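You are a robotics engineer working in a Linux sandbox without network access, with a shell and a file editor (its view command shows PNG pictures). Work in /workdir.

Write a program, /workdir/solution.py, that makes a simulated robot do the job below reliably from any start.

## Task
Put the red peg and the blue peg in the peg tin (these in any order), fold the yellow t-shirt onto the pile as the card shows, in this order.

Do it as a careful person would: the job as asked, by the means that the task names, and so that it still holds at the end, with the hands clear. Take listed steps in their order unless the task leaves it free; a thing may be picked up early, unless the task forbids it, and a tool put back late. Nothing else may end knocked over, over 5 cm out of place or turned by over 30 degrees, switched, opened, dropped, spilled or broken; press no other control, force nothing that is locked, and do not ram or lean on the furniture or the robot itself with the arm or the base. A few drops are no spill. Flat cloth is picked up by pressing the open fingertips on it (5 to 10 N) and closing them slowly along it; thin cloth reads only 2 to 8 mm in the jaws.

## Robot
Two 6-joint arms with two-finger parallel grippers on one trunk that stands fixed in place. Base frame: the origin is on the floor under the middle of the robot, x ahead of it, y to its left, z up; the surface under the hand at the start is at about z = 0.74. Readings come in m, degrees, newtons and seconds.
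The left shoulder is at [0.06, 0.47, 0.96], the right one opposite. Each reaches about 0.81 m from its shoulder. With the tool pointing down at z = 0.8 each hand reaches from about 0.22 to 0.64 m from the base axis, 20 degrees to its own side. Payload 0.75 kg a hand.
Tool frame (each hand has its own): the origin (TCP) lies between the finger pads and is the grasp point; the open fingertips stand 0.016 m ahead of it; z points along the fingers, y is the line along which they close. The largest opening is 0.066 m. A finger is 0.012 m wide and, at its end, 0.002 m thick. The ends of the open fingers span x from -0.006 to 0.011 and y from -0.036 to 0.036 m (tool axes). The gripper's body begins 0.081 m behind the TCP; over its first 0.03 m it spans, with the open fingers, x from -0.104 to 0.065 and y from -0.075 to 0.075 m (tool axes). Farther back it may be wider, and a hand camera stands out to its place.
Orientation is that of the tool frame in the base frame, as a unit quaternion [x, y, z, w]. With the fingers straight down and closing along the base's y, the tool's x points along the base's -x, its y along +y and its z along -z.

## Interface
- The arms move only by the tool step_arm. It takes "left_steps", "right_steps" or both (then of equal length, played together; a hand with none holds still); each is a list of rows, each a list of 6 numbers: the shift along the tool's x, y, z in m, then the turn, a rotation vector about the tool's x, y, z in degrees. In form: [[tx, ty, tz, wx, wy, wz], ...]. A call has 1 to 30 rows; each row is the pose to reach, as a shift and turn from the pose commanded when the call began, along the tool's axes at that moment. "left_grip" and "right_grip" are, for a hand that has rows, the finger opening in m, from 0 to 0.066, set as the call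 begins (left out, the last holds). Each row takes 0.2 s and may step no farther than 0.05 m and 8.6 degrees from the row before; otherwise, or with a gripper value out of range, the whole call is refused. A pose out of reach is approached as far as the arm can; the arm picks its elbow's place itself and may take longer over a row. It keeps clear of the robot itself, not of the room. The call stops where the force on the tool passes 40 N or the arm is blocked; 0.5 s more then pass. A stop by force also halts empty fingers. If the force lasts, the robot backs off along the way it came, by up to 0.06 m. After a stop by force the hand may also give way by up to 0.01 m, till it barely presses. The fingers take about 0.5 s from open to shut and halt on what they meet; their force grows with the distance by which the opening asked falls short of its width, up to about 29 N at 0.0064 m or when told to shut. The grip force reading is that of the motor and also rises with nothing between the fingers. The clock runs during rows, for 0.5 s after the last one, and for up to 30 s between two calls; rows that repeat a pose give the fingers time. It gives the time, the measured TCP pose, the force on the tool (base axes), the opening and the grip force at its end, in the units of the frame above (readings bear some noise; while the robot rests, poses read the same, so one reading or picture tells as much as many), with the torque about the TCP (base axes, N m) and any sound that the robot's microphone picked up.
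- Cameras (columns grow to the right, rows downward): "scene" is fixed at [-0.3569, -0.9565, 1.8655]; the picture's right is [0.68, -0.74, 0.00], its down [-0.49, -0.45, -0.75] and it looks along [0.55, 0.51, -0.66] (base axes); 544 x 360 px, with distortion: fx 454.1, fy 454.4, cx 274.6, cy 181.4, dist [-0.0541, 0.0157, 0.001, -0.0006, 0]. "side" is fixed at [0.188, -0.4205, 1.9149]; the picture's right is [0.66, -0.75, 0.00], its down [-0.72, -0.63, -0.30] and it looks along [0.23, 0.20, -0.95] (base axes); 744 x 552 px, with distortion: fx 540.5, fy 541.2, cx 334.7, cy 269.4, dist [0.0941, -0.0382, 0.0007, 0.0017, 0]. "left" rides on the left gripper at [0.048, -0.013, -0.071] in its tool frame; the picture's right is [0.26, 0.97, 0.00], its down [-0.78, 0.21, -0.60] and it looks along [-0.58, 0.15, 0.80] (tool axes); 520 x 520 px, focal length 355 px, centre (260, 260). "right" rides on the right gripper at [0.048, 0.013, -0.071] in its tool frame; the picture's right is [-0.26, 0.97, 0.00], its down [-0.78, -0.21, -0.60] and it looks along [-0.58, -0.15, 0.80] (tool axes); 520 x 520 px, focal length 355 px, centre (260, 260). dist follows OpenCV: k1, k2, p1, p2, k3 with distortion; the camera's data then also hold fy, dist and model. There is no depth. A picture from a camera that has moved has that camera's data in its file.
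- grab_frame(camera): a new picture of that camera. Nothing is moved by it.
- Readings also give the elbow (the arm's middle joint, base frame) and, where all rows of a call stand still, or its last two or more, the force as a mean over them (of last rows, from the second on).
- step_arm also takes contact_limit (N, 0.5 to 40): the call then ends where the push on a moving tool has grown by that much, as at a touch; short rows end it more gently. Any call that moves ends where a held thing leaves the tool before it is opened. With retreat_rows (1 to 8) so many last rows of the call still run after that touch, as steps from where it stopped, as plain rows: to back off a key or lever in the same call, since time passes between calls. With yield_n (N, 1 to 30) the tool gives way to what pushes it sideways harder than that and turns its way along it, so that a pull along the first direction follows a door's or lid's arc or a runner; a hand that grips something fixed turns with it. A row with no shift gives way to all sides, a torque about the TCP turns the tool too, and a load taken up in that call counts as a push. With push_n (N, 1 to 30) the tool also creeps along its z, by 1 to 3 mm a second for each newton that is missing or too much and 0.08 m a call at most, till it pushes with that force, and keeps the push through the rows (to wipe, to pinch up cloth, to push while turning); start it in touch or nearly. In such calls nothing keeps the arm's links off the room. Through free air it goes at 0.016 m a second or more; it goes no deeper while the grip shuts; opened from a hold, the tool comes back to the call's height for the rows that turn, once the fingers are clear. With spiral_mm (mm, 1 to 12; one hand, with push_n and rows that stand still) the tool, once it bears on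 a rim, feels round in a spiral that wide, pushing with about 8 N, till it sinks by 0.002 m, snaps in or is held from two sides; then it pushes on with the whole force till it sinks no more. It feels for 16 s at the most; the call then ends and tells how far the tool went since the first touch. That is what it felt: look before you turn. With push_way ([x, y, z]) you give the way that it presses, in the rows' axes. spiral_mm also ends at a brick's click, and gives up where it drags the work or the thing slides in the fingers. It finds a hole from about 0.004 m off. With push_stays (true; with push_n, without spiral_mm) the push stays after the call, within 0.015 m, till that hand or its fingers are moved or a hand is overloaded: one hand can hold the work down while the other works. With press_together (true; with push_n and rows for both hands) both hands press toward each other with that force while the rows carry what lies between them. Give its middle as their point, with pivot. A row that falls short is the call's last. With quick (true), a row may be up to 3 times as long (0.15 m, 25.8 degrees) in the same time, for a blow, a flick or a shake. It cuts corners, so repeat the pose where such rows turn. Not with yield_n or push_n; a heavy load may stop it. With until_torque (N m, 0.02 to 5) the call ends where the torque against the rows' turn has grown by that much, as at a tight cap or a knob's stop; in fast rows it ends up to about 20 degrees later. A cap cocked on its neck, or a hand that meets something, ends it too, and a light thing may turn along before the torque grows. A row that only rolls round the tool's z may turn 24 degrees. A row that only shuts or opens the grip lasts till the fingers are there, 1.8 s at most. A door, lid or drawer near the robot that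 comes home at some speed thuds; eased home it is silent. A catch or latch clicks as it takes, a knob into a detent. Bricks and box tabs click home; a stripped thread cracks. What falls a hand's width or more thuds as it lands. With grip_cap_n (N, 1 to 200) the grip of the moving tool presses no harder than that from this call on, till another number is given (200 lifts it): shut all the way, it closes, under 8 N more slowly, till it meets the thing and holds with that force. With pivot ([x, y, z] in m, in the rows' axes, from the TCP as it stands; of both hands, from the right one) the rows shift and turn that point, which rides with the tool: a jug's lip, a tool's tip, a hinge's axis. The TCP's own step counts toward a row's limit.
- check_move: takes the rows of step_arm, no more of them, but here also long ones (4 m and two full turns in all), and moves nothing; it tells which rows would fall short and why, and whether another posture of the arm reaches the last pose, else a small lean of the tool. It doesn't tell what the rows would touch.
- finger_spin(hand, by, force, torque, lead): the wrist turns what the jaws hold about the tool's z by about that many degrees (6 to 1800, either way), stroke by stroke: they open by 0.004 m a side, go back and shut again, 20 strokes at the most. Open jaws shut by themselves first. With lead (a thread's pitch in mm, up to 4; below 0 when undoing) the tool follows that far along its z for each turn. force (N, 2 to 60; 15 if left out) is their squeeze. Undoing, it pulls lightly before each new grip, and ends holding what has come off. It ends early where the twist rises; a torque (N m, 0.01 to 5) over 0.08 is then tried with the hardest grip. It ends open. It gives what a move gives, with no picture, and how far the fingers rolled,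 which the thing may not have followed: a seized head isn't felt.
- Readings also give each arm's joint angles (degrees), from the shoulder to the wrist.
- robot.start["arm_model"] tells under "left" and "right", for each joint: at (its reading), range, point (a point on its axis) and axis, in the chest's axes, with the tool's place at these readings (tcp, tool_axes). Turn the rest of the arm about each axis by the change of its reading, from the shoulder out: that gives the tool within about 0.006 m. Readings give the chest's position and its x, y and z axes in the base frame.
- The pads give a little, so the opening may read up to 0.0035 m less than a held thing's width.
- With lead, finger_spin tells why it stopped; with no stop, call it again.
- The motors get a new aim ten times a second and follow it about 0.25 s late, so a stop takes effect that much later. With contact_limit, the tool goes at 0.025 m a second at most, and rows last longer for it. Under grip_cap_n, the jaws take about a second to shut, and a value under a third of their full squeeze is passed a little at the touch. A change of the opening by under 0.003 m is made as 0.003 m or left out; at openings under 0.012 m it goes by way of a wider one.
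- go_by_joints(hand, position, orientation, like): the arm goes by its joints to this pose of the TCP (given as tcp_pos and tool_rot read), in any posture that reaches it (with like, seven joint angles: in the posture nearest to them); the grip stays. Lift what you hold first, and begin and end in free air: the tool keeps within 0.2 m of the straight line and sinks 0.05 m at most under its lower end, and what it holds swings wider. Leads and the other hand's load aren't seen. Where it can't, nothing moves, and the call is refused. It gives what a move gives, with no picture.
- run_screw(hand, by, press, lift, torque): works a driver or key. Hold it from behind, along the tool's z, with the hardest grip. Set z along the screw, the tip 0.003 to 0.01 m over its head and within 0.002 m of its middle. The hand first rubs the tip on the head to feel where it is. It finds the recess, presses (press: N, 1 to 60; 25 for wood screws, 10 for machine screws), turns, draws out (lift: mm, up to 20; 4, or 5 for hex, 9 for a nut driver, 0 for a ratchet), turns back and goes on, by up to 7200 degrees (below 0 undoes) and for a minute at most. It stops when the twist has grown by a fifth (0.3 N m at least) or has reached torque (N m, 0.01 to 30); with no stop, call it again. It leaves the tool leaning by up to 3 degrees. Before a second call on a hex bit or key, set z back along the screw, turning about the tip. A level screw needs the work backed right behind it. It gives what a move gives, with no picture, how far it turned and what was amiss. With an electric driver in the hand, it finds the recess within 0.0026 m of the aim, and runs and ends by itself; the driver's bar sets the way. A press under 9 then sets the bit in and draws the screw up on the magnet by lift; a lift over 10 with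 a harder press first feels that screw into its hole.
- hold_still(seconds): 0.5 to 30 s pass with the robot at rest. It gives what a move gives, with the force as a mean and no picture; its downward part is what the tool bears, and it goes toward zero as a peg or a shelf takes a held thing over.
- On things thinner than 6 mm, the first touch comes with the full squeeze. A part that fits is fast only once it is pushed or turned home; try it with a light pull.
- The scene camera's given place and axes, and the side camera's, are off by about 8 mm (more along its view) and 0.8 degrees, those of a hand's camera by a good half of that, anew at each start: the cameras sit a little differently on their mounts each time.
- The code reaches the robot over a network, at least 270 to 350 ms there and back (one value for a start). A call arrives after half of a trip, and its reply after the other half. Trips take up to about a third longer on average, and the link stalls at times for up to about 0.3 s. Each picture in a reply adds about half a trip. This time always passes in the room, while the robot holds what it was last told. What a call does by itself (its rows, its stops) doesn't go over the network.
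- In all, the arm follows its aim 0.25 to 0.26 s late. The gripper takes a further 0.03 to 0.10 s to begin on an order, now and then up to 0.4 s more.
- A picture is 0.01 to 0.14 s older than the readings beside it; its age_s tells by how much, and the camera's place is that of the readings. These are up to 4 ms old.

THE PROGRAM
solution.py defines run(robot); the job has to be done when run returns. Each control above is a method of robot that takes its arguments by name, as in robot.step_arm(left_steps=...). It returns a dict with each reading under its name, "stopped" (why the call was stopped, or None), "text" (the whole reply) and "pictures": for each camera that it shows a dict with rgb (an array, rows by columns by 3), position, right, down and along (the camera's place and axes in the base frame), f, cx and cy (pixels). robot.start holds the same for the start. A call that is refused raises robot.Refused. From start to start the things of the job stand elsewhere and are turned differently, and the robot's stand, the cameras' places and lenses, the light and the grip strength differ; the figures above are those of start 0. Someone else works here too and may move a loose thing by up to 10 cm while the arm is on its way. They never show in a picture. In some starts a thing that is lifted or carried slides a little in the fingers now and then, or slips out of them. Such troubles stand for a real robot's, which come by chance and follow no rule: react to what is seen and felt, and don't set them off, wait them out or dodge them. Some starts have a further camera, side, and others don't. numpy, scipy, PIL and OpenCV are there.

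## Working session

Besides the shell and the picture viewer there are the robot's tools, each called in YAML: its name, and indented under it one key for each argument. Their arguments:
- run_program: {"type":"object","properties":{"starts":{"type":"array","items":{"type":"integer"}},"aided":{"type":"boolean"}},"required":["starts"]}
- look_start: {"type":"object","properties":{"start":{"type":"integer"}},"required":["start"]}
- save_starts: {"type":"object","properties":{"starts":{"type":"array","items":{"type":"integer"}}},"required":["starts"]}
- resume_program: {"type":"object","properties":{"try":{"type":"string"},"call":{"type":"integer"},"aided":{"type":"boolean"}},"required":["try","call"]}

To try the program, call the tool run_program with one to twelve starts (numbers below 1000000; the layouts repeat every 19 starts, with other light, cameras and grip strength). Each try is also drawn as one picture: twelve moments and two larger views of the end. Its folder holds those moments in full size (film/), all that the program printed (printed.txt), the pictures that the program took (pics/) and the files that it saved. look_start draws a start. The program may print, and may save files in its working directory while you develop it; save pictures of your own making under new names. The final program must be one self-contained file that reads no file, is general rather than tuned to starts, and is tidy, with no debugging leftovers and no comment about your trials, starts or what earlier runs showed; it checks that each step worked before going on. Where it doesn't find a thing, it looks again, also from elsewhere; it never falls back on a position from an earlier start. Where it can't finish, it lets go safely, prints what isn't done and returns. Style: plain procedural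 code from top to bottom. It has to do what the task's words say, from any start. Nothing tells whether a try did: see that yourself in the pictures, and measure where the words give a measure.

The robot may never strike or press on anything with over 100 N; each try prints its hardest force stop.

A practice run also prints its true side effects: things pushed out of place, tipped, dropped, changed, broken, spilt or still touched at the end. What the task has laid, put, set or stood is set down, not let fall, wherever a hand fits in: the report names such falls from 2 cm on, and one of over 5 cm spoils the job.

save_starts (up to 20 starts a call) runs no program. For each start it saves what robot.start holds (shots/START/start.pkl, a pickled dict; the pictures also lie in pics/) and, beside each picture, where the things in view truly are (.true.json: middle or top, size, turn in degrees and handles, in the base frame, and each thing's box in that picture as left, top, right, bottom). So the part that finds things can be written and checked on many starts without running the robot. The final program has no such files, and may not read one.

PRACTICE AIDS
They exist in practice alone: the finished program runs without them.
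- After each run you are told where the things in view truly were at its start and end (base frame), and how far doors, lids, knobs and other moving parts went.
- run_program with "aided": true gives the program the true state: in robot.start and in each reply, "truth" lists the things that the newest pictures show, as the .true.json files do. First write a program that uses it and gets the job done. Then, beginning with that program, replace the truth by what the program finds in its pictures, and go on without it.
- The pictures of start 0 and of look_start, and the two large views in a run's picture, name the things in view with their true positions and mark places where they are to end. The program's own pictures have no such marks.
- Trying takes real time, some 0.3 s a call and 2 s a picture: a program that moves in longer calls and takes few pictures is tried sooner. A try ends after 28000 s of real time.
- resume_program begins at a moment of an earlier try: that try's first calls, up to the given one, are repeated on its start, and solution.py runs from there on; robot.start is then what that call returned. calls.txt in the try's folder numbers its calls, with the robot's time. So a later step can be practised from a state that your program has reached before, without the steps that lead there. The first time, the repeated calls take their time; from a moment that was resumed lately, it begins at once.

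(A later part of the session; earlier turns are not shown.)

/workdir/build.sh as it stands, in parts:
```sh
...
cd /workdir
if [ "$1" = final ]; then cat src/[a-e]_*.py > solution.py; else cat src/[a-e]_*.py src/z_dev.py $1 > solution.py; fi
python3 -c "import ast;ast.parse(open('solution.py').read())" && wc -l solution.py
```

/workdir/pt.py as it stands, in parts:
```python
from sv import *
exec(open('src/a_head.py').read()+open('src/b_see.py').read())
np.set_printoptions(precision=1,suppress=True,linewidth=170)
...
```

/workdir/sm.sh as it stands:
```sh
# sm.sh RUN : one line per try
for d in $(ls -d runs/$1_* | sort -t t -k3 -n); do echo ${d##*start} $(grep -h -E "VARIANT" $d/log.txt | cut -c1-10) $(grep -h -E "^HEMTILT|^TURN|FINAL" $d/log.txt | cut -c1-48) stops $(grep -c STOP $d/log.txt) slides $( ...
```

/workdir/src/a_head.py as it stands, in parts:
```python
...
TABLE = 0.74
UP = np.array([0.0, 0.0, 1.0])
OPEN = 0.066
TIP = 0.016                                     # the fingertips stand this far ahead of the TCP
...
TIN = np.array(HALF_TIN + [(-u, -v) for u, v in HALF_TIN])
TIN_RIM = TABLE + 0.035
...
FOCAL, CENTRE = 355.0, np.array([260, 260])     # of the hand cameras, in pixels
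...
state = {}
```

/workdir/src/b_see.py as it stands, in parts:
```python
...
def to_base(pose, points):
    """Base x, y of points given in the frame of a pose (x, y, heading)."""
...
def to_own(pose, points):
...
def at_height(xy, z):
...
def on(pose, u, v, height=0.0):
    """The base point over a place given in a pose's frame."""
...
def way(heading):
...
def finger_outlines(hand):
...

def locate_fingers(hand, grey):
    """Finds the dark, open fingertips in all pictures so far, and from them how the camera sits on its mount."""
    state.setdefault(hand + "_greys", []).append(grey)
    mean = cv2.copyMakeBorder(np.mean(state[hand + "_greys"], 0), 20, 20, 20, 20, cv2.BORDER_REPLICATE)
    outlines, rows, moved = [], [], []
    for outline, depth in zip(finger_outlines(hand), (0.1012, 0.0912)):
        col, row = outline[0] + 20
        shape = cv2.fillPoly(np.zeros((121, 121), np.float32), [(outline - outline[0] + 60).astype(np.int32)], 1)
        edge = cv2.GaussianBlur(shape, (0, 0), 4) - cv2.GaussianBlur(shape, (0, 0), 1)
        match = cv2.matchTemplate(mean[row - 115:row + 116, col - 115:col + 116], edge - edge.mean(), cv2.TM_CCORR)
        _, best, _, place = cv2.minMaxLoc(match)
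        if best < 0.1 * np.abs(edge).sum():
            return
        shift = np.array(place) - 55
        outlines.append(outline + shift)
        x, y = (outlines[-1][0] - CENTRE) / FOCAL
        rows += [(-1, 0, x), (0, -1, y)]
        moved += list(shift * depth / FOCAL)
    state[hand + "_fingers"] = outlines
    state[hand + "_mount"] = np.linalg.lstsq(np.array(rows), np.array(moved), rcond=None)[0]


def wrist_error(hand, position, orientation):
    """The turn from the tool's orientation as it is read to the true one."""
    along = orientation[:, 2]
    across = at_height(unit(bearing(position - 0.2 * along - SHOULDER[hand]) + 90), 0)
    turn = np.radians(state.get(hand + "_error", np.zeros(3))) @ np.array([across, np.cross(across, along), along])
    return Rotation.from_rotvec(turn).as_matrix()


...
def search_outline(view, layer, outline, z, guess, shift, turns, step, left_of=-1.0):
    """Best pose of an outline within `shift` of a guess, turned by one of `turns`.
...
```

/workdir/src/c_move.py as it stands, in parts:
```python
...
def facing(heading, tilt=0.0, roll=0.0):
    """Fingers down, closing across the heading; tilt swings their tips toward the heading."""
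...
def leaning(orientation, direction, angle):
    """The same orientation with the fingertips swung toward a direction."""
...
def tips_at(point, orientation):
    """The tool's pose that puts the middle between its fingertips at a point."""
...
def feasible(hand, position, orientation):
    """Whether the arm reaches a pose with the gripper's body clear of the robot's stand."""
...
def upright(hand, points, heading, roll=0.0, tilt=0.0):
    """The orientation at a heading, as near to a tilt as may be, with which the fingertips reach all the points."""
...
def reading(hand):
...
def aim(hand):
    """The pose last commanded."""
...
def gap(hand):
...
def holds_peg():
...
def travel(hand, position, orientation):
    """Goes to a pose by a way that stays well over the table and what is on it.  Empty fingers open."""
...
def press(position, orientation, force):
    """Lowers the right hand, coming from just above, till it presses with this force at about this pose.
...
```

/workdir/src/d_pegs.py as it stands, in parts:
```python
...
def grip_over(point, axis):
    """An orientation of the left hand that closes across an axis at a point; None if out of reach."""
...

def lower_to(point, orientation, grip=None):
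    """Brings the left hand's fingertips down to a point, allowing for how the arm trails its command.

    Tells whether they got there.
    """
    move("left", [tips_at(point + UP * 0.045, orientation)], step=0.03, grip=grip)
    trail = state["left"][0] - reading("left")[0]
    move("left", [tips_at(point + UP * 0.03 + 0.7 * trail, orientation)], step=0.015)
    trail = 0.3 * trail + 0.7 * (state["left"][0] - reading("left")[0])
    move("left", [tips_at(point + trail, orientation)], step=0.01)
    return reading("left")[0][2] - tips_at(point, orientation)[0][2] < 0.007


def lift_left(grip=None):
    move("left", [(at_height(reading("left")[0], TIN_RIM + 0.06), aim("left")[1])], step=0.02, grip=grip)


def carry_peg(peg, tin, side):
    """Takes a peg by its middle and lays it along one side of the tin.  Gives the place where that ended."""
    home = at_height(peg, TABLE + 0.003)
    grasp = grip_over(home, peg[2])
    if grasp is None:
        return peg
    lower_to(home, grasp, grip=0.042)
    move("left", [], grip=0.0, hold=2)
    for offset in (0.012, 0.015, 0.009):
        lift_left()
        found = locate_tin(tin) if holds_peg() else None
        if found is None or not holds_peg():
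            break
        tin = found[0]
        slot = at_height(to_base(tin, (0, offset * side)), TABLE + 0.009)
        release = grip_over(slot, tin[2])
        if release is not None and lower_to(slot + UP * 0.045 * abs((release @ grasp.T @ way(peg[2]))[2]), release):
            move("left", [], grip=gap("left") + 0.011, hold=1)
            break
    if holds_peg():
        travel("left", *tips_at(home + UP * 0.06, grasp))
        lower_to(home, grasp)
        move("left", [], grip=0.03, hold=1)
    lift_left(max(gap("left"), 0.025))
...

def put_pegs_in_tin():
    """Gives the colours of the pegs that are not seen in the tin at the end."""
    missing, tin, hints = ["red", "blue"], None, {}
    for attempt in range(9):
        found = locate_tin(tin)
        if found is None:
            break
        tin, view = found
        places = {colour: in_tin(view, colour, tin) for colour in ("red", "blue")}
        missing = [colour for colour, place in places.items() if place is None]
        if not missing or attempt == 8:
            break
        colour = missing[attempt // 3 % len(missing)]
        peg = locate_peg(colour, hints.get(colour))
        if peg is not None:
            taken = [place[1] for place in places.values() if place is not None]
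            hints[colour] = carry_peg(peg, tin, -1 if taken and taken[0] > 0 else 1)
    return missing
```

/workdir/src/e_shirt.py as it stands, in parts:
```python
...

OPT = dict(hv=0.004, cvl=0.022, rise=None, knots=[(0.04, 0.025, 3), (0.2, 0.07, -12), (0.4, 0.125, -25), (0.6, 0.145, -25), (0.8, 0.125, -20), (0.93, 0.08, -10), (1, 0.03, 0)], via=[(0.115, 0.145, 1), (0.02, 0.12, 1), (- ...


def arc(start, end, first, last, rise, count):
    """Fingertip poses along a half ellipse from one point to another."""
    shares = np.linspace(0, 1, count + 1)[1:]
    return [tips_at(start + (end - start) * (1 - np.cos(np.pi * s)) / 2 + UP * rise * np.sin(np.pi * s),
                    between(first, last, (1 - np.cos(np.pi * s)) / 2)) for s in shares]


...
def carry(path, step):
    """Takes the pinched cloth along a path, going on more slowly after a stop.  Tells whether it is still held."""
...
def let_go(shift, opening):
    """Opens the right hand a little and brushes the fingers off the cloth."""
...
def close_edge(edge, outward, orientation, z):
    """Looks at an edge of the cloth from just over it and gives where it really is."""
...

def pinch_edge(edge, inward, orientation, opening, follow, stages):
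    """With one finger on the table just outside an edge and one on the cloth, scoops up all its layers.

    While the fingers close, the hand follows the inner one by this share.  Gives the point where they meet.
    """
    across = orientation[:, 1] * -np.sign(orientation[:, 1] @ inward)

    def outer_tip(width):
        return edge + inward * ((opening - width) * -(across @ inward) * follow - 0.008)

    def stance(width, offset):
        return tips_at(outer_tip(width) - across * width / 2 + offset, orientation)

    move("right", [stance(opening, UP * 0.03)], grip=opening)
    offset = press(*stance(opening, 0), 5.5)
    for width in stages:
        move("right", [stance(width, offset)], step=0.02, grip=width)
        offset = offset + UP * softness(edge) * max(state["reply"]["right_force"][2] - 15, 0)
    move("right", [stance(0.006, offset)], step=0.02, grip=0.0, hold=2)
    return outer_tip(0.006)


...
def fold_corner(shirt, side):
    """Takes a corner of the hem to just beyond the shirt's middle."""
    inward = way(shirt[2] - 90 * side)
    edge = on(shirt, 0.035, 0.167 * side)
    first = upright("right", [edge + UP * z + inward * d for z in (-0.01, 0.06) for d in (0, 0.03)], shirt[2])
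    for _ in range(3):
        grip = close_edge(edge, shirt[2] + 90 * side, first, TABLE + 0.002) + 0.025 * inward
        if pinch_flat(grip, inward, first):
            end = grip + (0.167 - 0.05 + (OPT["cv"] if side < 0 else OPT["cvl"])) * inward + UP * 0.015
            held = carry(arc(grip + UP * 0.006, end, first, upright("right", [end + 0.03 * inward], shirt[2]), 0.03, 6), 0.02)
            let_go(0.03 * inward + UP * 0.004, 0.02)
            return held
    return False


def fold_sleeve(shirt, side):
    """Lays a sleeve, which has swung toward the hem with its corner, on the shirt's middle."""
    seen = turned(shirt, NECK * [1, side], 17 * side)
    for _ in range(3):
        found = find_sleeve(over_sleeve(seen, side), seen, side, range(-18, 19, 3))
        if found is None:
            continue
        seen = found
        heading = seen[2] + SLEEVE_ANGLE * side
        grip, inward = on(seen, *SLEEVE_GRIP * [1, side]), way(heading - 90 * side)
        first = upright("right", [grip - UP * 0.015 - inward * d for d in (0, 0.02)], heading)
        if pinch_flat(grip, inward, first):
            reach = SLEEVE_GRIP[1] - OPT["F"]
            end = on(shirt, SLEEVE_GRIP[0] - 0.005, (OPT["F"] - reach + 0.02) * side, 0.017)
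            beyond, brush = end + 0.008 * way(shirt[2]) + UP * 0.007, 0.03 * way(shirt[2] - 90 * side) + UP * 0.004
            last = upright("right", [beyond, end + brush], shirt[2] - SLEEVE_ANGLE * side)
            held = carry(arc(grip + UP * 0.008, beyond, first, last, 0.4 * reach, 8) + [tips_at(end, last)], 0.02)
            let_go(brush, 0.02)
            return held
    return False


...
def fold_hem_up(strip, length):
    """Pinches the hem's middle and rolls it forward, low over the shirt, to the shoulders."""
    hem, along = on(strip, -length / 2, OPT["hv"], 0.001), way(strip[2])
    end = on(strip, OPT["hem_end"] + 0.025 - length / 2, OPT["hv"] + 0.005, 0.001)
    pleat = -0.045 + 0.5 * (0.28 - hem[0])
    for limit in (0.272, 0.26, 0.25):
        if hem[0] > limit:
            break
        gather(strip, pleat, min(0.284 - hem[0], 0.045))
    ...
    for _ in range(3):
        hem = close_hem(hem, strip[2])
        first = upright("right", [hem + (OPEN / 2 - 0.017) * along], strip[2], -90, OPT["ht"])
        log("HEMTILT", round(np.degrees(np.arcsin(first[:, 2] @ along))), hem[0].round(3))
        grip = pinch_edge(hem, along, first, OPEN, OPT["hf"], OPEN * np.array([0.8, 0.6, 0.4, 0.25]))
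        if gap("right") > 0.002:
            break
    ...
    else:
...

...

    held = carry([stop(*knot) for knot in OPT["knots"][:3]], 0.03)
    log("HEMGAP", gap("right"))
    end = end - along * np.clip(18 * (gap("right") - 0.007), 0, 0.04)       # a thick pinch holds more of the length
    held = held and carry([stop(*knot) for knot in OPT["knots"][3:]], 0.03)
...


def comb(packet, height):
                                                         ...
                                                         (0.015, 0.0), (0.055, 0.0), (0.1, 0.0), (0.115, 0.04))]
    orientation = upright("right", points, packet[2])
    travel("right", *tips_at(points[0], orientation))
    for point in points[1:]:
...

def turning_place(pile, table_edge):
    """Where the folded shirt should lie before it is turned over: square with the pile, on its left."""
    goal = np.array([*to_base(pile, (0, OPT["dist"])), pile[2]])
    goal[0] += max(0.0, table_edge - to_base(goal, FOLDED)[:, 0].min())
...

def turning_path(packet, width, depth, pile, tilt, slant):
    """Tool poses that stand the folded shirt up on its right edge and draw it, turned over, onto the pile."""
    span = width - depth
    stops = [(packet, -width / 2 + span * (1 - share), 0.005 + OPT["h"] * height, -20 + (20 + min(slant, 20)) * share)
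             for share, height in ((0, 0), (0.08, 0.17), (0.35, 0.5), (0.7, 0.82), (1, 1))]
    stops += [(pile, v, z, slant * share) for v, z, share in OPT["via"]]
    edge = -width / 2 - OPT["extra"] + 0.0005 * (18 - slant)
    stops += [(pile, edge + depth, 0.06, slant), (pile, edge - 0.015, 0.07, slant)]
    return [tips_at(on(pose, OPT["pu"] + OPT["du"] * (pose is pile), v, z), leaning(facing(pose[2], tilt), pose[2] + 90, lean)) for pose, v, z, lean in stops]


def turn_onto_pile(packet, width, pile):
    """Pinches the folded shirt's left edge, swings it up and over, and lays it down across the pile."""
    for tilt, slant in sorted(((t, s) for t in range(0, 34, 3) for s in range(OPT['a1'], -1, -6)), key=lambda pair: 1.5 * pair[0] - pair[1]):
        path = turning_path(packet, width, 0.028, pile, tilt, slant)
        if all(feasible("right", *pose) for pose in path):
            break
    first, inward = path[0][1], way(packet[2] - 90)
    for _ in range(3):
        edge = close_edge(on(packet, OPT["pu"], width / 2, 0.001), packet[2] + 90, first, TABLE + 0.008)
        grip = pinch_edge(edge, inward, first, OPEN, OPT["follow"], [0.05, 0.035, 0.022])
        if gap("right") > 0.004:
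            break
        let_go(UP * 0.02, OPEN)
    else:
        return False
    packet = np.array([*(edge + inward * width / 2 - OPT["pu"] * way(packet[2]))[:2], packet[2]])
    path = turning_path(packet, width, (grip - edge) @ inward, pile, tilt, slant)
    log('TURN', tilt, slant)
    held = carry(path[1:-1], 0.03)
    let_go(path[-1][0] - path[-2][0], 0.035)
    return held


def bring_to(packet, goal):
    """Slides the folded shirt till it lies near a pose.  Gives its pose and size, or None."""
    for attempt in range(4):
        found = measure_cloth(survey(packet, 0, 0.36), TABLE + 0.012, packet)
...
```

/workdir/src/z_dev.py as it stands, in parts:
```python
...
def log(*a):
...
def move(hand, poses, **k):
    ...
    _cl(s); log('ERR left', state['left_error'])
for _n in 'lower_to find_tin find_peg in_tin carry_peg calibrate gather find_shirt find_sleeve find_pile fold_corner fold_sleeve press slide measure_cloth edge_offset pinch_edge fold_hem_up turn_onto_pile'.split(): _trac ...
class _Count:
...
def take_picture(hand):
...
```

```bash
cd /workdir && python3 - <<'E'
s=open('src/b_see.py').read()
a=s.index('def locate_fingers'); b=s.index('def wrist_error')
s=s[:a]+'''def locate_fingers(hand, grey):
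    """Finds the dark, open fingertips in all pictures so far, and from them how the camera sits on its mount."""
    state[hand + "_brightest"] = np.maximum(state.get(hand + "_brightest", grey), grey)
    brightest = cv2.copyMakeBorder(state[hand + "_brightest"], 20, 20, 20, 20, cv2.BORDER_REPLICATE)
    bell = cv2.getGaussianKernel(121, 30, cv2.CV_32F)
    outlines, rows, moved = [], [], []
    for outline, depth in zip(finger_outlines(hand), (0.1012, 0.0912)):
        col, row = outline[0] + 20
        shape = cv2.fillPoly(np.zeros((121, 121), np.float32), [(outline - outline[0] + 60).astype(np.int32)], 1)
        edge = (cv2.GaussianBlur(shape, (0, 0), 8) - cv2.GaussianBlur(shape, (0, 0), 1)) * (bell @ bell.T)
        match = cv2.matchTemplate(brightest[row - 115:row + 116, col - 115:col + 116], edge - edge.mean(), cv2.TM_CCORR)
        _, best, _, place = cv2.minMaxLoc(match)
        if best < 0.2 * np.abs(edge).sum():
            return
        shift = np.array(place) - 55
        outlines.append(outline + shift)
        x, y = (outlines[-1][0] - CENTRE) / FOCAL
        rows += [(-1, 0, x), (0, -1, y)]
        moved += list(shift * depth / FOCAL)
    state[hand + "_fingers"] = outlines
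    state[hand + "_mount"] = np.linalg.lstsq(np.array(rows), np.array(moved), rcond=None)[0]


'''+s[b:]
open('src/b_see.py','w').write(s)
s=open('src/d_pegs.py').read()
a=s.index('def lower_to'); b=s.index('def put_pegs_in_tin')
s=s[:a]+'''def lower_to(point, orientation, grip=None):
    """Brings the left hand's fingertips down to a point, allowing for how the arm trails its command.

    Tells whether they got there without meeting anything on the way.
    """
    move("left", [tips_at(point + UP * height, orientation) for height in (0.07, 0.045)], step=0.03, grip=grip)
    trail = np.zeros(3)
    for height in (0.03, 0.015, 0.0, 0.0):
        trail = 0.3 * trail + 0.7 * (state["left"][0] - reading("left")[0])
        move("left", [tips_at(point + UP * height + trail, orientation)], step=0.012)
        short = reading("left")[0][2] - tips_at(point, orientation)[0][2]
        if short < 0.004 or state["reply"]["left_force"][2] > 10:
            break
    return short < 0.011


def lift_left(grip=None):
    move("left", [(at_height(reading("left")[0], TIN_RIM + 0.06), aim("left")[1])], step=0.02, grip=grip)


def tin_stayed(tin, orientation):
    """Looks past the peg in the hand at one end of the tin, and tells whether that is still in its place."""
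    travel("left", at_height(tin, TIN_RIM) - orientation @ (-0.055, -0.062, 0.096), orientation)
    return search_outline(take_picture("left"), "green", TIN, TIN_RIM, tin, 0.008, [0], 0.001)[1] > 0.75


def carry_peg(peg, tin, side):
    """Takes a peg by its middle and lays it along one side of the tin, or else back.  Gives where the hand ended."""
    home = at_height(peg, TABLE + 0.003)
    grasp = grip_over(home, peg[2])
    if grasp is None:
        return peg
    lower_to(home, grasp, grip=0.042)
    move("left", [], grip=0.0, hold=2)
    for offset in (0.012, 0.015, 0.009):
        lift_left()
        slot = at_height(to_base(tin, (0, offset * side)), TABLE + 0.009)
        release = grip_over(slot, tin[2])
        if release is None or not (holds_peg() and tin_stayed(tin, release) and holds_peg()):
            break
        slope = abs((release @ grasp.T @ way(peg[2]))[2])
        if lower_to(slot + UP * 0.045 * slope, release):
            move("left", [], grip=gap("left") + 0.011, hold=1)
            break
    if holds_peg():
        travel("left", *tips_at(home + UP * 0.07, grasp))
        lower_to(home, grasp)
        move("left", [], grip=0.03, hold=1)
    lift_left(max(gap("left"), 0.025))
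    return reading("left")[0]


'''+s[b:]
open('src/d_pegs.py','w').write(s)
s=open('src/z_dev.py').read()
s=s.replace("'lower_to find_tin","'tin_stayed lower_to find_tin")
open('src/z_dev.py','w').write(s)
E
for k in 951 1122; do grep -n -E "find_pile|measure_cloth|slide|TURN|FINAL|pinch_edge|edge_off" runs/026_start$k/log.txt | tail -22 | cut -c1-170; echo; done; bash sm.sh 026
```

```text
403:582.1 #359 find_pile(view) -> [ 0.391 -0.508 -4.814]
405:585.0 #361 edge_offset(view,[ 0.296 -0.312  0.74 ],-86.8025,0.7420) -> -0.0040
436:630.4 #387 slide([ 0.255 -0.153  3.854],[ 0.255 -0.173  3.854],0.3300,-0.0400,-0.0020) -> None
441:637.9 #391 slide([ 0.255 -0.153  3.854],[ 0.255 -0.173  3.854],0.1100,-0.0400,-0.0020) -> None
445:644.2 #395 edge_offset(view,[ 0.276 -0.003  0.74 ],92.6030,0.7420) -> 0.0010
469:679.7 #415 measure_cloth(view,0.7460,[ 0.469 -0.162  2.603]) -> ([ 0.452 -0.172 -1.897],[0.42  0.167],#)
480:694.1 #424 edge_offset(view,[ 0.275 -0.163  0.741],178.1030,0.7440) -> -0.0010
482:695.7 #426 edge_offset(view,[ 0.276 -0.163  0.741],178.1030,0.7440) -> 0.0000
495:710.1 #436 pinch_edge[..] -> [ 0.316 -0.164  0.741]
503:722.0 #442 measure_cloth(view,0.7520,[ 0.562 -0.176 -1.897]) -> ([ 0.538 -0.173 -2.397],[0.225 0.172],#)
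508:730.1 #446 slide([ 0.538 -0.173 -2.397],[ 0.414 -0.238 -4.814],0,0,0.0060) -> None
510:732.4 #448 measure_cloth(view,0.7520,[ 0.414 -0.238 -4.814]) -> ([ 0.41  -0.24  -1.814],[0.23  0.173],#)
520:747.9 #458 measure_cloth(view,0.7520,[ 0.41  -0.24  -1.814]) -> ([ 0.412 -0.239 -4.314],[0.228 0.174],#)
530:763.7 #468 measure_cloth(view,0.7520,[ 0.412 -0.239 -4.314]) -> ([  0.507  -0.255 -34.314],[0.22  0.177],#)
535:771.8 #472 slide([  0.507  -0.255 -34.314],[ 0.414 -0.238 -4.814],0,0,0.0060) -> None
537:774.0 #474 measure_cloth(view,0.7520,[ 0.414 -0.238 -4.814]) -> ([ 0.414 -0.237 -8.314],[0.224 0.174],#)
539:776.9 #476 find_pile(view) -> [ 0.391 -0.508 -4.696]
541:780.4 #478 edge_offset(view,[ 0.435 -0.152  0.741],81.6860,0.7480) -> -0.0130
551:791.4 #486 pinch_edge[..] -> [ 0.428 -0.196  0.741]
552:TURN 0 18
558:FINAL [-17.   6.] -1.5 [212. 188.] 0.827
559:801.8 #491 measure_cloth(view,0.7940,[ 0.391 -0.508 -4.696]) -> ([ 0.374 -0.5   -6.196],[0.212 0.188],#)

385:537.9 #341 find_pile(view) -> [ 0.396 -0.511 -3.657]
387:540.6 #343 find_pile(view) -> [ 0.393 -0.508 -5.239]
389:543.6 #345 edge_offset(view,[ 0.295 -0.311  0.74 ],-87.0546,0.7420) -> -0.0030
419:588.2 #370 slide([ 0.252 -0.149  3.031],[ 0.252 -0.169  3.031],0.3300,-0.0400,-0.0020) -> None
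424:595.7 #374 slide([ 0.252 -0.149  3.031],[ 0.252 -0.169  3.031],0.1100,-0.0400,-0.0020) -> None
428:601.9 #378 edge_offset(view,[ 0.275 -0.003  0.74 ],92.4912,0.7420) -> -0.0010
452:638.1 #398 measure_cloth(view,0.7460,[ 0.467 -0.162  2.491]) -> ([ 0.456 -0.163  0.991],[0.426 0.167],#)
463:652.0 #407 edge_offset(view,[ 0.275 -0.162  0.741],180.9912,0.7440) -> 0.0010
465:653.6 #409 edge_offset(view,[ 0.274 -0.162  0.741],180.9912,0.7440) -> 0.0000
478:667.6 #419 pinch_edge[..] -> [ 0.314 -0.162  0.741]
486:679.6 #425 measure_cloth(view,0.7520,[ 0.566 -0.161  0.991]) -> ([ 0.546 -0.16  -2.009],[0.231 0.168],#)
491:687.8 #429 slide([ 0.546 -0.16  -2.009],[ 0.417 -0.239 -5.239],0,0,0.0060) -> None
493:690.3 #431 measure_cloth(view,0.7520,[ 0.417 -0.239 -5.239]) -> ([ 0.415 -0.237 -2.739],[0.235 0.169],#)
503:705.4 #441 measure_cloth(view,0.7520,[ 0.415 -0.237 -2.739]) -> ([ 0.416 -0.237 -2.239],[0.235 0.169],#)
513:721.1 #451 measure_cloth(view,0.7520,[ 0.416 -0.237 -2.239]) -> ([ 0.415 -0.237 -2.239],[0.234 0.169],#)
515:724.0 #453 find_pile(view) -> [ 0.392 -0.508 -5.195]
517:727.5 #455 edge_offset(view,[ 0.435 -0.153  0.741],87.7606,0.7480) -> -0.0030
527:738.9 #463 pinch_edge[..] -> [ 0.433 -0.187  0.741]
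528:TURN 0 18
534:FINAL [-9.  4.] -2.5 [223. 177.] 0.849
535:749.6 #468 measure_cloth(view,0.7940,[ 0.392 -0.508 -5.195]) -> ([ 0.383 -0.503 -7.695],[0.223 0.177],#)

922 VARIANT 0 HEMTILT 7 0.268 TURN 0 18 FINAL [-5. -2.] -2.0 [218. 169.] 0.939 stops 1 slides 1
925 VARIANT 0 HEMTILT 7 0.272 TURN 0 6 FINAL [-1. 1.] 0.5 [228. 187.] 0.869 stops 1 slides 1
929 VARIANT 0 HEMTILT 7 0.294 TURN 0 18 FINAL [ 7. -7.] -7.5 [227. 173.] 0.933 stops 1 slides 1
931 VARIANT 1 HEMTILT 7 0.266 TURN 0 18 FINAL [2. 3.] -5.5 [208. 177.] 0.787 stops 1 slides 1
951 VARIANT 0 HEMTILT 7 0.276 TURN 0 18 FINAL [-17. 6.] -1.5 [212. 188.] 0.827 stops 1 slides 4
955 VARIANT 0 HEMTILT 7 0.259 TURN 0 18 FINAL [-1. -2.] 0.0 [213. 186.] 0.93 stops 6 slides 1
987 VARIANT 1 HEMTILT 7 0.354 TURN 6 0 FINAL [19. -3.] -10.0 [217. 184.] 0.826 stops 5 slides 1
995 VARIANT 0 HEMTILT 7 0.272 TURN 0 18 FINAL [-6. -3.] 1.5 [217. 187.] 0.829 stops 2 slides 1
1011 VARIANT 1 HEMTILT 7 0.271 TURN 0 18 FINAL [ 2. -6.] -5.5 [217. 181.] 0.858 stops 2 slides 1
1085 VARIANT 1 HEMTILT 7 0.272 TURN 0 18 FINAL [ 0. -9.] -2.0 [221. 185.] 0.816 stops 1 slides 1
1122 VARIANT 1 HEMTILT 7 0.274 TURN 0 18 FINAL [-9. 4.] -2.5 [223. 177.] 0.849 stops 1 slides 3
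1164 VARIANT 1 HEMTILT 7 0.264 TURN 0 18 FINAL [ 3. -7.] -6.0 [218. 173.] 0.846 stops 7 slides 1
```

```bash
cd /workdir && cat os_.py; python3 os_.py 026 strip,packet,final 300 8 951 1122 931 987; sed -n 518,560p runs/026_start951/log.txt | cut -c1-130
```

```text
# os_.py RUN tags [H] [cols] [starts] : sheet of the dumped pictures
import sys,glob,re
from tools import *
run=sys.argv[1]; tags=sys.argv[2].split(','); H=int(sys.argv[3]) if len(sys.argv)>3 else 300; cols=int(sys.argv[4]) if len(sys.argv)>4 else 6
only=sys.argv[5].split(',') if len(sys.argv)>5 else None
ims=[];lab=[]
for d in sorted([d for r in run.split(',') for d in glob.glob(f'runs/{r}_*')],key=lambda d:[int(x) for x in re.findall(r'\d+',d)]):
    if only and d.split('start')[-1] not in only: continue
    for t in tags:
        f=sorted(glob.glob(f'{d}/o*_{t.rstrip("0")}.png'))
        ims.append(np.array(Image.open(f[0 if t.endswith('0') else -1]).convert('RGB')) if f else np.zeros((340,100,3),np.uint8)); lab.append(d.split('start')[-1]+' '+t)
ims=[cv2.resize(i,(int(i.shape[1]*H/i.shape[0]),H),interpolation=cv2.INTER_AREA) for i in ims]
for i,l in zip(ims,lab): cv2.putText(i,l,(2,12),0,0.42,(0,255,0),1,cv2.LINE_AA)
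rows=[np.hstack(ims[i:i+cols]) for i in range(0,len(ims),cols)]; W=max(r.shape[1] for r in rows)
Image.fromarray(np.vstack([np.pad(r,((0,0),(0,W-r.shape[1]),(0,0))) for r in rows])).save('v/a.png')
      mv t=745.9 #456 p=[ 0.5228 -0.2443  0.8188] d=[-5  1 -9] F=[-3.5, -1.7, -2.7] gap=0.0658  
      mv t=747.9 #457 p=[ 0.3881 -0.2144  1.0011] d=[  0  -1 -11] F=[0.7, 1.1, -3.4] gap=0.0658  
747.9 #458 measure_cloth(view,0.7520,[ 0.41  -0.24  -1.814]) -> ([ 0.412 -0.239 -4.314],[0.228 0.174],#)
      mv t=751.0 #459 p=[ 0.3045 -0.2311  0.8338] d=[2 0 6] F=[0.3, -0.1, 3.5] gap=0.0658  
      mv t=752.6 #460 p=[ 0.3286 -0.2329  0.8006] d=[-2  0  1] F=[-3.4, -2.1, 2.3] gap=0.0658  
      mv t=754.0 #461 p=[ 0.3621 -0.2344  0.7908] d=[-2  1  1] F=[-5.4, -4.3, 0.8] gap=0.0658  
      mv t=755.5 #462 p=[ 0.3914 -0.2368  0.7839] d=[-3  1  2] F=[-6.9, -3.6, 1.6] gap=0.0658  
      mv t=757.1 #463 p=[ 0.4277 -0.2387  0.7815] d=[-3  3  1] F=[-4.8, -2.7, 2.1] gap=0.0658  
      mv t=758.6 #464 p=[ 0.4659 -0.2421  0.7832] d=[-4  4  1] F=[-7.8, -3.6, 1.8] gap=0.0658  
      mv t=760.2 #465 p=[ 0.5122 -0.2474  0.7827] d=[-4  3  0] F=[-8.5, -3.8, 1.6] gap=0.0658  
      mv t=761.7 #466 p=[ 0.525  -0.2495  0.8101] d=[ -6   1 -12] F=[-1.3, 0.1, -3.6] gap=0.0658  
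      mv t=763.7 #467 p=[ 0.3955 -0.2129  0.9995] d=[  3  -1 -13] F=[1.6, 0.9, -3.9] gap=0.0658  
763.7 #468 measure_cloth(view,0.7520,[ 0.412 -0.239 -4.314]) -> ([  0.507  -0.255 -34.314],[0.22  0.177],#)
      mv t=766.6 #469 p=[ 0.5081 -0.2527  0.8094] d=[1 3 2] F=[2.1, 0.5, 3.1] gap=0.0658  
      mv t=768.3 #470 p=[ 0.509  -0.2523  0.7699] d=[2 3 8] F=[0.3, 0.2, 8.0] gap=0.0658  
      mv t=770.5 #471 p=[ 0.4175 -0.2376  0.7685] d=[12 -1  6] F=[8.9, 3.2, 8.5] gap=0.0658  
      mv t=771.8 #472 p=[ 0.4036 -0.2374  0.799 ] d=[-2  0 -8] F=[3.2, 2.5, -4.7] gap=0.0658  
771.8 #472 slide([  0.507  -0.255 -34.314],[ 0.414 -0.238 -4.814],0,0,0.0060) -> None
      mv t=774.0 #473 p=[ 0.3922 -0.2132  1.0122] d=[-1 -2  0] F=[-8.2, -4.2, -1.6] gap=0.0658  
774.0 #474 measure_cloth(view,0.7520,[ 0.414 -0.238 -4.814]) -> ([ 0.414 -0.237 -8.314],[0.224 0.174],#)
      mv t=776.9 #475 p=[ 0.3801 -0.4849  0.9902] d=[ 1  1 -5] F=[9.8, -0.1, 1.1] gap=0.0658  
776.9 #476 find_pile(view) -> [ 0.391 -0.508 -4.696]
      mv t=780.4 #477 p=[ 0.4322 -0.1619  0.8236] d=[-1  0  3] F=[-1.0, -1.7, 2.6] gap=0.0658  
780.4 #478 edge_offset(view,[ 0.435 -0.152  0.741],81.6860,0.7480) -> -0.0130
      mv t=782.0 #479 p=[ 0.429  -0.1829  0.7929] d=[-1  0 -4] F=[6.3, 6.5, -1.2] gap=0.0658  
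      mv t=783.3 #480 p=[ 0.4307 -0.1812  0.7822] d=[0 1 3] F=[-1.1, -1.2, 2.1] gap=0.0658  
      mv t=784.8 #481 p=[ 0.4307 -0.1813  0.7675] d=[1 2 4] F=[-0.4, -0.2, 4.1] gap=0.0658  
      mv t=785.8 #482 p=[ 0.4308 -0.1811  0.7673] d=[1 2 7] F=[-3.7, -2.9, 9.5] gap=0.0653  
785.8 #482 press([ 0.43  -0.183  0.767],#,5.5000) -> [-0.    -0.001 -0.007]
      mv t=787.3 #483 p=[ 0.4316 -0.1803  0.7644] d=[2 6 7] F=[4.8, 5.5, 10.8] gap=0.0497  
      mv t=788.4 #484 p=[ 0.4313 -0.1817  0.7618] d=[2 8 7] F=[3.5, 6.0, 10.9] gap=0.0343  
      mv t=789.9 #485 p=[ 0.4311 -0.1855  0.7603] d=[2 6 8] F=[-0.5, 1.5, 11.6] gap=0.0211  
      mv t=791.4 #486 p=[ 0.4321 -0.1866  0.7619] d=[ 4  8 12] F=[0.1, 1.8, 14.3] gap=0.0082  
791.4 #486 pinch_edge[..] -> [ 0.428 -0.196  0.741]
TURN 0 18
      mv t=796.4 #487 p=[ 0.3882 -0.5736  0.8141] d=[-5  7 -1] F=[-5.3, 2.5, 2.4] gap=0.0072  
      mv t=798.5 #488 p=[ 0.3869 -0.6214  0.8218] d=[-2  5 -3] F=[-6.1, 4.2, 1.7] gap=0.0353  
      mv t=799.7 #489 p=[ 0.3849 -0.6206  0.8632] d=[ -4   6 -12] F=[0.1, 0.7, -5.6] gap=0.0353  
799.7 #489 turn_onto_pile([ 0.414 -0.237 -8.314],0.1742,[ 0.391 -0.508 -4.696]) -> True
      mv t=801.8 #490 p=[ 0.3705 -0.4796  1.0447] d=[-2  0 -9] F=[-1.0, 0.7, -3.7] gap=0.066  
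FINAL [-17.   6.] -1.5 [212. 188.] 0.827
801.8 #491 measure_cloth(view,0.7940,[ 0.391 -0.508 -4.696]) -> ([ 0.374 -0.5   -6.196],[0.212 0.188],#)
```

View /workdir/v/a.png

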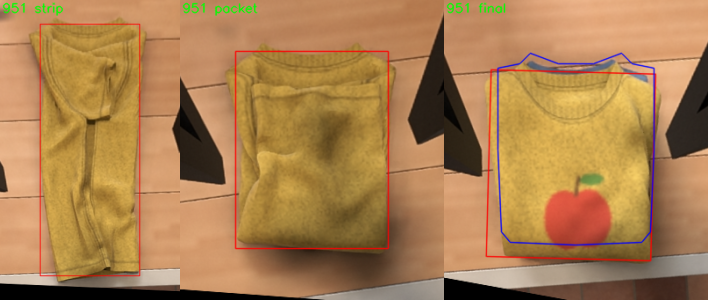

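```bash
cd /workdir && cat > t33.py <<'E'
import sys
from rp import *
for d in sorted(glob.glob('runs/026_start*')):
    L=open(d+'/log.txt').read(); F=sorted(glob.glob(d+'/t*.pkl'))
    T=[{t['name']:t for t in pickle.load(open(f,'rb'))} for f in F]
    if d.endswith('951'): print(T[-1]); print(T[-4].get('yellow t-shirt'))
E
python3 t33.py
```

```text
{'red peg': {'name': 'red peg', 'centre': [0.331, 0.299, 0.748], 'size': [0.09, 0.016, 0.016], 'yaw': -84.0, 'tilt': 0, 'foot_top_z': [0.74, 0.756]}, 'wash tin': {'name': 'wash tin', 'top': [0.445, 0.22, 0.744], 'size': [0.134, 0.064], 'yaw': -90.0}, 'blue peg': {'name': 'blue peg', 'centre': [0.413, 0.103, 0.748], 'size': [0.09, 0.016, 0.016], 'yaw': 21.0, 'tilt': 0, 'foot_top_z': [0.74, 0.756]}, 'yellow t-shirt': {'name': 'yellow t-shirt', 'centre': [0.364, -0.51, 0.795], 'corners': [[0.263, -0.587, 0.799], [0.456, -0.612, 0.79], [0.478, -0.424, 0.798], [0.275, -0.425, 0.79]], 'top_z': 0.824, 'own_corners': [[0.455, -0.453, 0.792], [0.443, -0.515, 0.792], [0.412, -0.473, 0.789], [0.413, -0.562, 0.797]], 'lies_open': 0.27, 'neck': [0.479, -0.514, 0.783]}, 'folded blue t-shirt': {'name': 'folded blue t-shirt', 'centre': [0.392, -0.517, 0.771], 'size': [0.189, 0.229, 0.021], 'yaw': -93.0, 'tilt': 0, 'foot_top_z': [0.761, 0.782]}, 'folded green t-shirt': {'name': 'folded green t-shirt', 'centre': [0.403, -0.516, 0.75], 'size': [0.189, 0.229, 0.021], 'yaw': -96.0, 'tilt': 0, 'foot_top_z': [0.738, 0.762]}, 'peg tin': {'name': 'peg tin', 'centre': [0.445, 0.22, 0.757], 'size': [0.14, 0.07, 0.035], 'yaw': -90.0, 'tilt': 0, 'foot_top_z': [0.74, 0.775]}}
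{'name': 'yellow t-shirt', 'centre': [0.404, -0.237, 0.753], 'corners': [[0.292, -0.299, 0.758], [0.5, -0.338, 0.748], [0.546, -0.198, 0.742], [0.328, -0.141, 0.756]], 'top_z': 0.784, 'own_corners': [[0.473, -0.239, 0.756], [0.483, -0.258, 0.747], [0.449, -0.286, 0.753], [0.463, -0.19, 0.752]], 'lies_open': 0.26, 'neck': [0.525, -0.251, 0.742]}
```

```bash
cd /workdir && cat > t33.py <<'E'
import sys
from rp import *
print('k lay | pile est-true (u,v,yaw) | packet est-true | packet true u in pile frame | hand lag u at release | final true du dv yaw, size | my final')
for d in sorted(glob.glob('runs/026_start*')):
    L=open(d+'/log.txt').read(); F=sorted(glob.glob(d+'/t*.pkl')); k=int(d.split('start')[1])
    T=[{t['name']:t for t in pickle.load(open(f,'rb'))} for f in F]
    b=[t for n,t in T[-1].items() if n.startswith('folded') and t['foot_top_z'][1]>0.775][0]; P=np.array([*b['centre'][:2],b['yaw']+90])
    def box(t):
        c=to_own(P,np.array(t['corners'])); m=c.mean(0); 
        return m, to_own(P,np.array(t['centre'])), to_own(P,np.array(t['neck']))
    pe=np.array(re.findall(r'find_pile\(view\) -> \[(.*?)\]',L)[-1].split(),float)
    pk=np.array(re.findall(r'measure_cloth\(view,0.7520.*-> \(\[(.*?)\]',L)[-1].split(),float)
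    ys=[t['yellow t-shirt'] for t in T if 'yellow t-shirt' in t]
    m0,c0,n0=box(ys[-2]); m1,c1,n1=box(ys[-1])
    ls=L.split('\n'); i=[j for j,l in enumerate(ls) if l.startswith('TURN')][0]
    hp=np.array(re.search(r'p=\[(.*?)\]',ls[i+1]).group(1).split(),float)
    r=lambda x:(np.array(x)*1000).round().astype(int)
    print(k,k%19,'| pile',r(to_own(P,pe)),round(pe[2]-P[2],1),'| pk est',r(to_own(P,pk)),round(pk[2]-P[2],1),'true',r(m0),r(c0),'neck',r(n0),'| hand',r(to_own(P,hp)),'| fin',r(m1),r(c1),'neck',r(n1),'|',re.search('FINAL.*',L).group(0))
E
python3 t33.py
```

```text
k lay | pile est-true (u,v,yaw) | packet est-true | packet true u in pile frame | hand lag u at release | final true du dv yaw, size | my final
1011 4 | pile [ 3 -5] -0.1 | pk est [  2 261] -1.0 true [  6 266] [-18 263] neck [113 267] | hand [ 17 -60] | fin [-3 -3] [-6 -6] neck [110  -6] | FINAL [ 2. -6.] -5.5 [217. 181.] 0.858
1085 2 | pile [ 1 -4] 0.4 | pk est [  0 260] 3.0 true [ -5 257] [-18 264] neck [112 271] | hand [ 14 -63] | fin [-5 -2] [-11  -9] neck [107   1] | FINAL [ 0. -9.] -2.0 [221. 185.] 0.816
1122 1 | pile [-1  6] -1.2 | pk est [  3 278] 1.8 true [  4 274] [ -9 277] neck [119 290] | hand [ 12 -57] | fin [-12  10] [-22   2] neck [95 -5] | FINAL [-9.  4.] -2.5 [223. 177.] 0.849
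1164 5 | pile [-7 -8] 1.3 | pk est [ 15 249] 2.7 true [ 15 249] [  2 252] neck [125 266] | hand [ 12 -70] | fin [3 4] [-6 -5] neck [109 -22] | FINAL [ 3. -7.] -6.0 [218. 173.] 0.846
922 10 | pile [ 3 -2] 0.8 | pk est [  0 267] -1.1 true [ -7 272] [-19 273] neck [110 269] | hand [ 11 -59] | fin [-5  0] [-13  -5] neck [81  6] | FINAL [-5. -2.] -2.0 [218. 169.] 0.939
925 13 | pile [-3 -5] 0.5 | pk est [ -6 261] -0.2 true [ -7 260] [-22 267] neck [110 267] | hand [  7 -56] | fin [-9  4] [-13  -1] neck [109  -4] | FINAL [-1.  1.] 0.5 [228. 187.] 0.869
929 17 | pile [ 0 -6] 1.5 | pk est [ 12 254] -1.3 true [  8 259] [-10 259] neck [124 268] | hand [  7 -64] | fin [ 6 -1] [-3 -7] neck [115 -22] | FINAL [ 7. -7.] -7.5 [227. 173.] 0.933
931 0 | pile [-5 -8] 1.7 | pk est [ -6 256] 2.7 true [-10 263] [-21 260] neck [100 270] | hand [ 10 -67] | fin [6 4] [-7  1] neck [102   2] | FINAL [2. 3.] -5.5 [208. 177.] 0.787
951 1 | pile [-1  9] -1.7 | pk est [  7 281] -5.3 true [ 10 274] [ -3 280] neck [119 273] | hand [ -1 -57] | fin [-24   4] [-28   6] neck [87  8] | FINAL [-17.   6.] -1.5 [212. 188.] 0.827
955 5 | pile [-8 -4] 1.9 | pk est [ 14 252] 0.4 true [ 21 263] [  2 257] neck [132 251] | hand [  2 -65] | fin [-3  8] [-9 -3] neck [105  20] | FINAL [-1. -2.] 0.0 [213. 186.] 0.93
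987 18 | pile [ 1 -5] -0.2 | pk est [ 75 217] -3.1 true [ 69 228] [ 63 227] neck [180 219] | hand [ 19 -59] | fin [ 7 -8] [ 7 -6] neck [114 -23] | FINAL [19. -3.] -10.0 [217. 184.] 0.826
995 7 | pile [-3 -2] 1.2 | pk est [ -7 270] 1.9 true [  3 270] [-21 271] neck [109 275] | hand [  7 -59] | fin [-13   2] [-16  -5] neck [100  18] | FINAL [-6. -3.] 1.5 [217. 187.] 0.829
```

```bash
cd /workdir && cp -r src src_bak26 && python3 - <<'E'
s=open('src/e_shirt.py').read()
a=s.index('OPT = dict'); b=s.index('def arc(')
s=s[:a]+'''FOLD_LINE = 0.086                               # the sides fold this far from the shirt's middle
CORNER_TRAVEL = 0.139                           # a corner of the hem is carried this far inward
HEM_TRAVEL = 0.34                               # and its middle this far toward the collar
# The hem's way: share of the distance, height, tilt of the hand.
HEM_WAY = [(0.04, 0.025, 3), (0.2, 0.07, -12), (0.4, 0.125, -25), (0.6, 0.145, -25), (0.8, 0.125, -20),
           (0.93, 0.08, -10), (1, 0.03, 0)]
# The pinched edge's way in turning over: up (share of the width, height), then across the pile (place, height).
TURN_RISE = [(0, 0.005), (0.08, 0.03), (0.35, 0.08), (0.7, 0.128), (1, 0.155)]
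TURN_ACROSS = [(0.115, 0.145), (0.02, 0.12), (-0.04, 0.092)]
TURN_DISTANCE = 0.27                            # between the middles of the folded shirt and the pile before that
FOLDED_SIZE = np.array([0.218, 0.18])
TOLERANCE = 0.025


'''+s[b:]
s=s.replace('''(0.167 - 0.05 + (OPT["cv"] if side < 0 else OPT["cvl"])) * inward''','CORNER_TRAVEL * inward')
s=s.replace('OPT["F"]','FOLD_LINE')
s=s.replace('''on(strip, -length / 2, OPT["hv"], 0.001)''','on(strip, -length / 2, 0.004, 0.001)')
s=s.replace('''on(strip, OPT["hem_end"] + 0.025 - length / 2, OPT["hv"] + 0.005, 0.001)''','on(strip, HEM_TRAVEL - length / 2, 0.009, 0.001)')
s=s.replace('''-90, OPT["ht"])
        log("HEMTILT", round(np.degrees(np.arcsin(first[:, 2] @ along))), hem[0].round(3))
''','''-90, 7)
''')
s=s.replace('OPT["hf"]','0.8').replace('OPT["knots"]','HEM_WAY').replace('''    log("HEMGAP", gap("right"))\n''','')
s=s.replace('''    orientation = upright("right", points, packet[2])
''','''    points = [point for point in points if point[0] > 0.21]
    orientation = upright("right", points, packet[2])
''')
s=s.replace('OPT["dist"]','TURN_DISTANCE')
a=s.index('def turning_path'); b=s.index('def bring_to')
s=s[:a]+'''def turning_path(packet, width, depth, pile, tilt, slant):
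    """Tool poses that stand the folded shirt up on its right edge and draw it, turned over, onto the pile.

    depth: how far inside its left edge it is pinched.  slant: how far the fingers lean back at the end.
    """
    pinch, edge = 0.0004 * slant, -width / 2 - 0.003 - 0.0005 * slant
    stops = [(on(packet, pinch, -width / 2 + (width - depth) * (1 - share), z), packet[2], -20 + (20 + slant) * share)
             for share, z in TURN_RISE]
    stops += [(on(pile, pinch + 0.006, v, z), pile[2], slant)
              for v, z in TURN_ACROSS + [(edge + depth, 0.06), (edge - 0.015, 0.07)]]
    return [tips_at(point, leaning(facing(heading, tilt), heading + 90, lean)) for point, heading, lean in stops]


def turn_onto_pile(packet, width, pile):
    """Pinches the folded shirt's left edge, swings it up and over, and lays it down across the pile."""
    for tilt, slant in sorted(product(range(0, 34, 3), (18, 12, 6, 0)), key=lambda pair: 1.5 * pair[0] - pair[1]):
        path = turning_path(packet, width, 0.028, pile, tilt, slant)
        if all(feasible("right", *pose) for pose in path):
            break
    position, first = path[0]
    pinch, inward = to_own(packet, position + TIP * first[:, 2])[0], way(packet[2] - 90)
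    for _ in range(3):
        edge = close_edge(on(packet, pinch, width / 2, 0.001), packet[2] + 90, first, TABLE + 0.008)
        grip = pinch_edge(edge, inward, first, 0.7, [0.05, 0.035, 0.022])
        if gap("right") > 0.004:
            break
        let_go(UP * 0.02, OPEN)
    else:
        return False
    packet = np.array([*to_base((edge[0], edge[1], packet[2]), (-pinch, -width / 2)), packet[2]])
    path = turning_path(packet, width, (grip - edge) @ inward, pile, tilt, slant)
    held = carry(path[1:-1], 0.03)
    let_go(path[-1][0] - path[-2][0], 0.035)
    return held


'''+s[b:]
s=s.replace('def pinch_edge(edge, inward, orientation, opening, follow, stages)','def pinch_edge(edge, inward, orientation, follow, stages)')
s=s.replace('((opening - width) * -(across @ inward)','((OPEN - width) * -(across @ inward)').replace('[stance(opening, UP * 0.03)], grip=opening)','[stance(OPEN, UP * 0.03)], grip=OPEN)').replace('press(*stance(opening, 0)','press(*stance(OPEN, 0)')
s=s.replace('pinch_edge(hem, along, first, OPEN, 0.8,','pinch_edge(hem, along, first, 0.8,')
open('src/e_shirt.py','w').write(s)
E
grep -n "OPT\|log(" src/e_shirt.py; grep -h "measure_cloth(view,0.746" runs/02[3456]_*/log.txt | sed 's/.*\],\[\(.*\)\],#.*/\1/' | awk '{print $2}' | sort -n | tr '\n' ' '; echo;  grep -h "measure_cloth(view,0.746" runs/02[3456]_*/log.txt | sed 's/.*\],\[\(.*\)\],#.*/\1/' | awk '{print $1}' | sort -n | tr '\n' ' '; echo; grep -h "measure_cloth(view,0.752" runs/02[56]_*/log.txt | sed 's/.*\],\[\(.*\)\],#.*/\1/' | awk '{print $1}' | sort -n | tr '\n' ' ';  echo; grep -h "measure_cloth(view,0.752" runs/02[56]_*/log.txt | sed 's/.*\],\[\(.*\)\],#.*/\1/' | awk '{print $2}' | sort -n | tr '\n' ' '
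```

```text
0.149 0.153 0.154 0.155 0.155 0.155 0.155 0.155 0.157 0.157 0.157 0.157 0.157 0.158 0.158 0.158 0.158 0.158 0.159 0.159 0.159 0.16 0.16 0.16 0.161 0.161 0.161 0.161 0.161 0.162 0.162 0.162 0.163 0.163 0.164 0.164 0.165 0.165 0.165 0.166 0.166 0.166 0.167 0.167 0.167 0.17 0.171 0.173 
0.415 0.416 0.417 0.42 0.42 0.42 0.42 0.421 0.422 0.422 0.423 0.423 0.423 0.424 0.424 0.425 0.425 0.425 0.425 0.426 0.426 0.426 0.426 0.426 0.426 0.426 0.426 0.426 0.427 0.427 0.427 0.427 0.427 0.428 0.428 0.428 0.428 0.428 0.429 0.429 0.429 0.429 0.429 0.429 0.43 0.43 0.43 0.431 
0.199 0.199 0.207 0.21 0.213 0.214 0.216 0.216 0.217 0.217 0.218 0.22 0.22 0.22 0.221 0.222 0.222 0.223 0.223 0.224 0.224 0.224 0.225 0.225 0.225 0.226 0.226 0.227 0.227 0.227 0.227 0.227 0.227 0.228 0.228 0.228 0.228 0.228 0.229 0.23 0.23 0.23 0.231 0.231 0.231 0.231 0.232 0.232 0.232 0.232 0.233 0.233 0.233 0.233 0.233 0.234 0.234 0.234 0.234 0.234 0.234 0.234 0.234 0.235 0.235 0.235 0.235 0.235 0.236 0.236 0.237 0.237 0.237 0.237 0.237 0.24 0.244 0.244 0.244 
0.155 0.156 0.157 0.158 0.158 0.158 0.158 0.158 0.159 0.159 0.159 0.16 0.16 0.16 0.16 0.16 0.161 0.161 0.161 0.161 0.161 0.161 0.161 0.161 0.161 0.161 0.161 0.161 0.161 0.161 0.162 0.162 0.162 0.162 0.163 0.163 0.163 0.163 0.163 0.163 0.163 0.163 0.163 0.163 0.164 0.164 0.164 0.164 0.165 0.165 0.165 0.166 0.166 0.166 0.167 0.167 0.168 0.168 0.168 0.168 0.169 0.169 0.169 0.17 0.17 0.17 0.17 0.171 0.171 0.172 0.172 0.173 0.174 0.174 0.177 0.178 0.179 0.179 0.179 
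```

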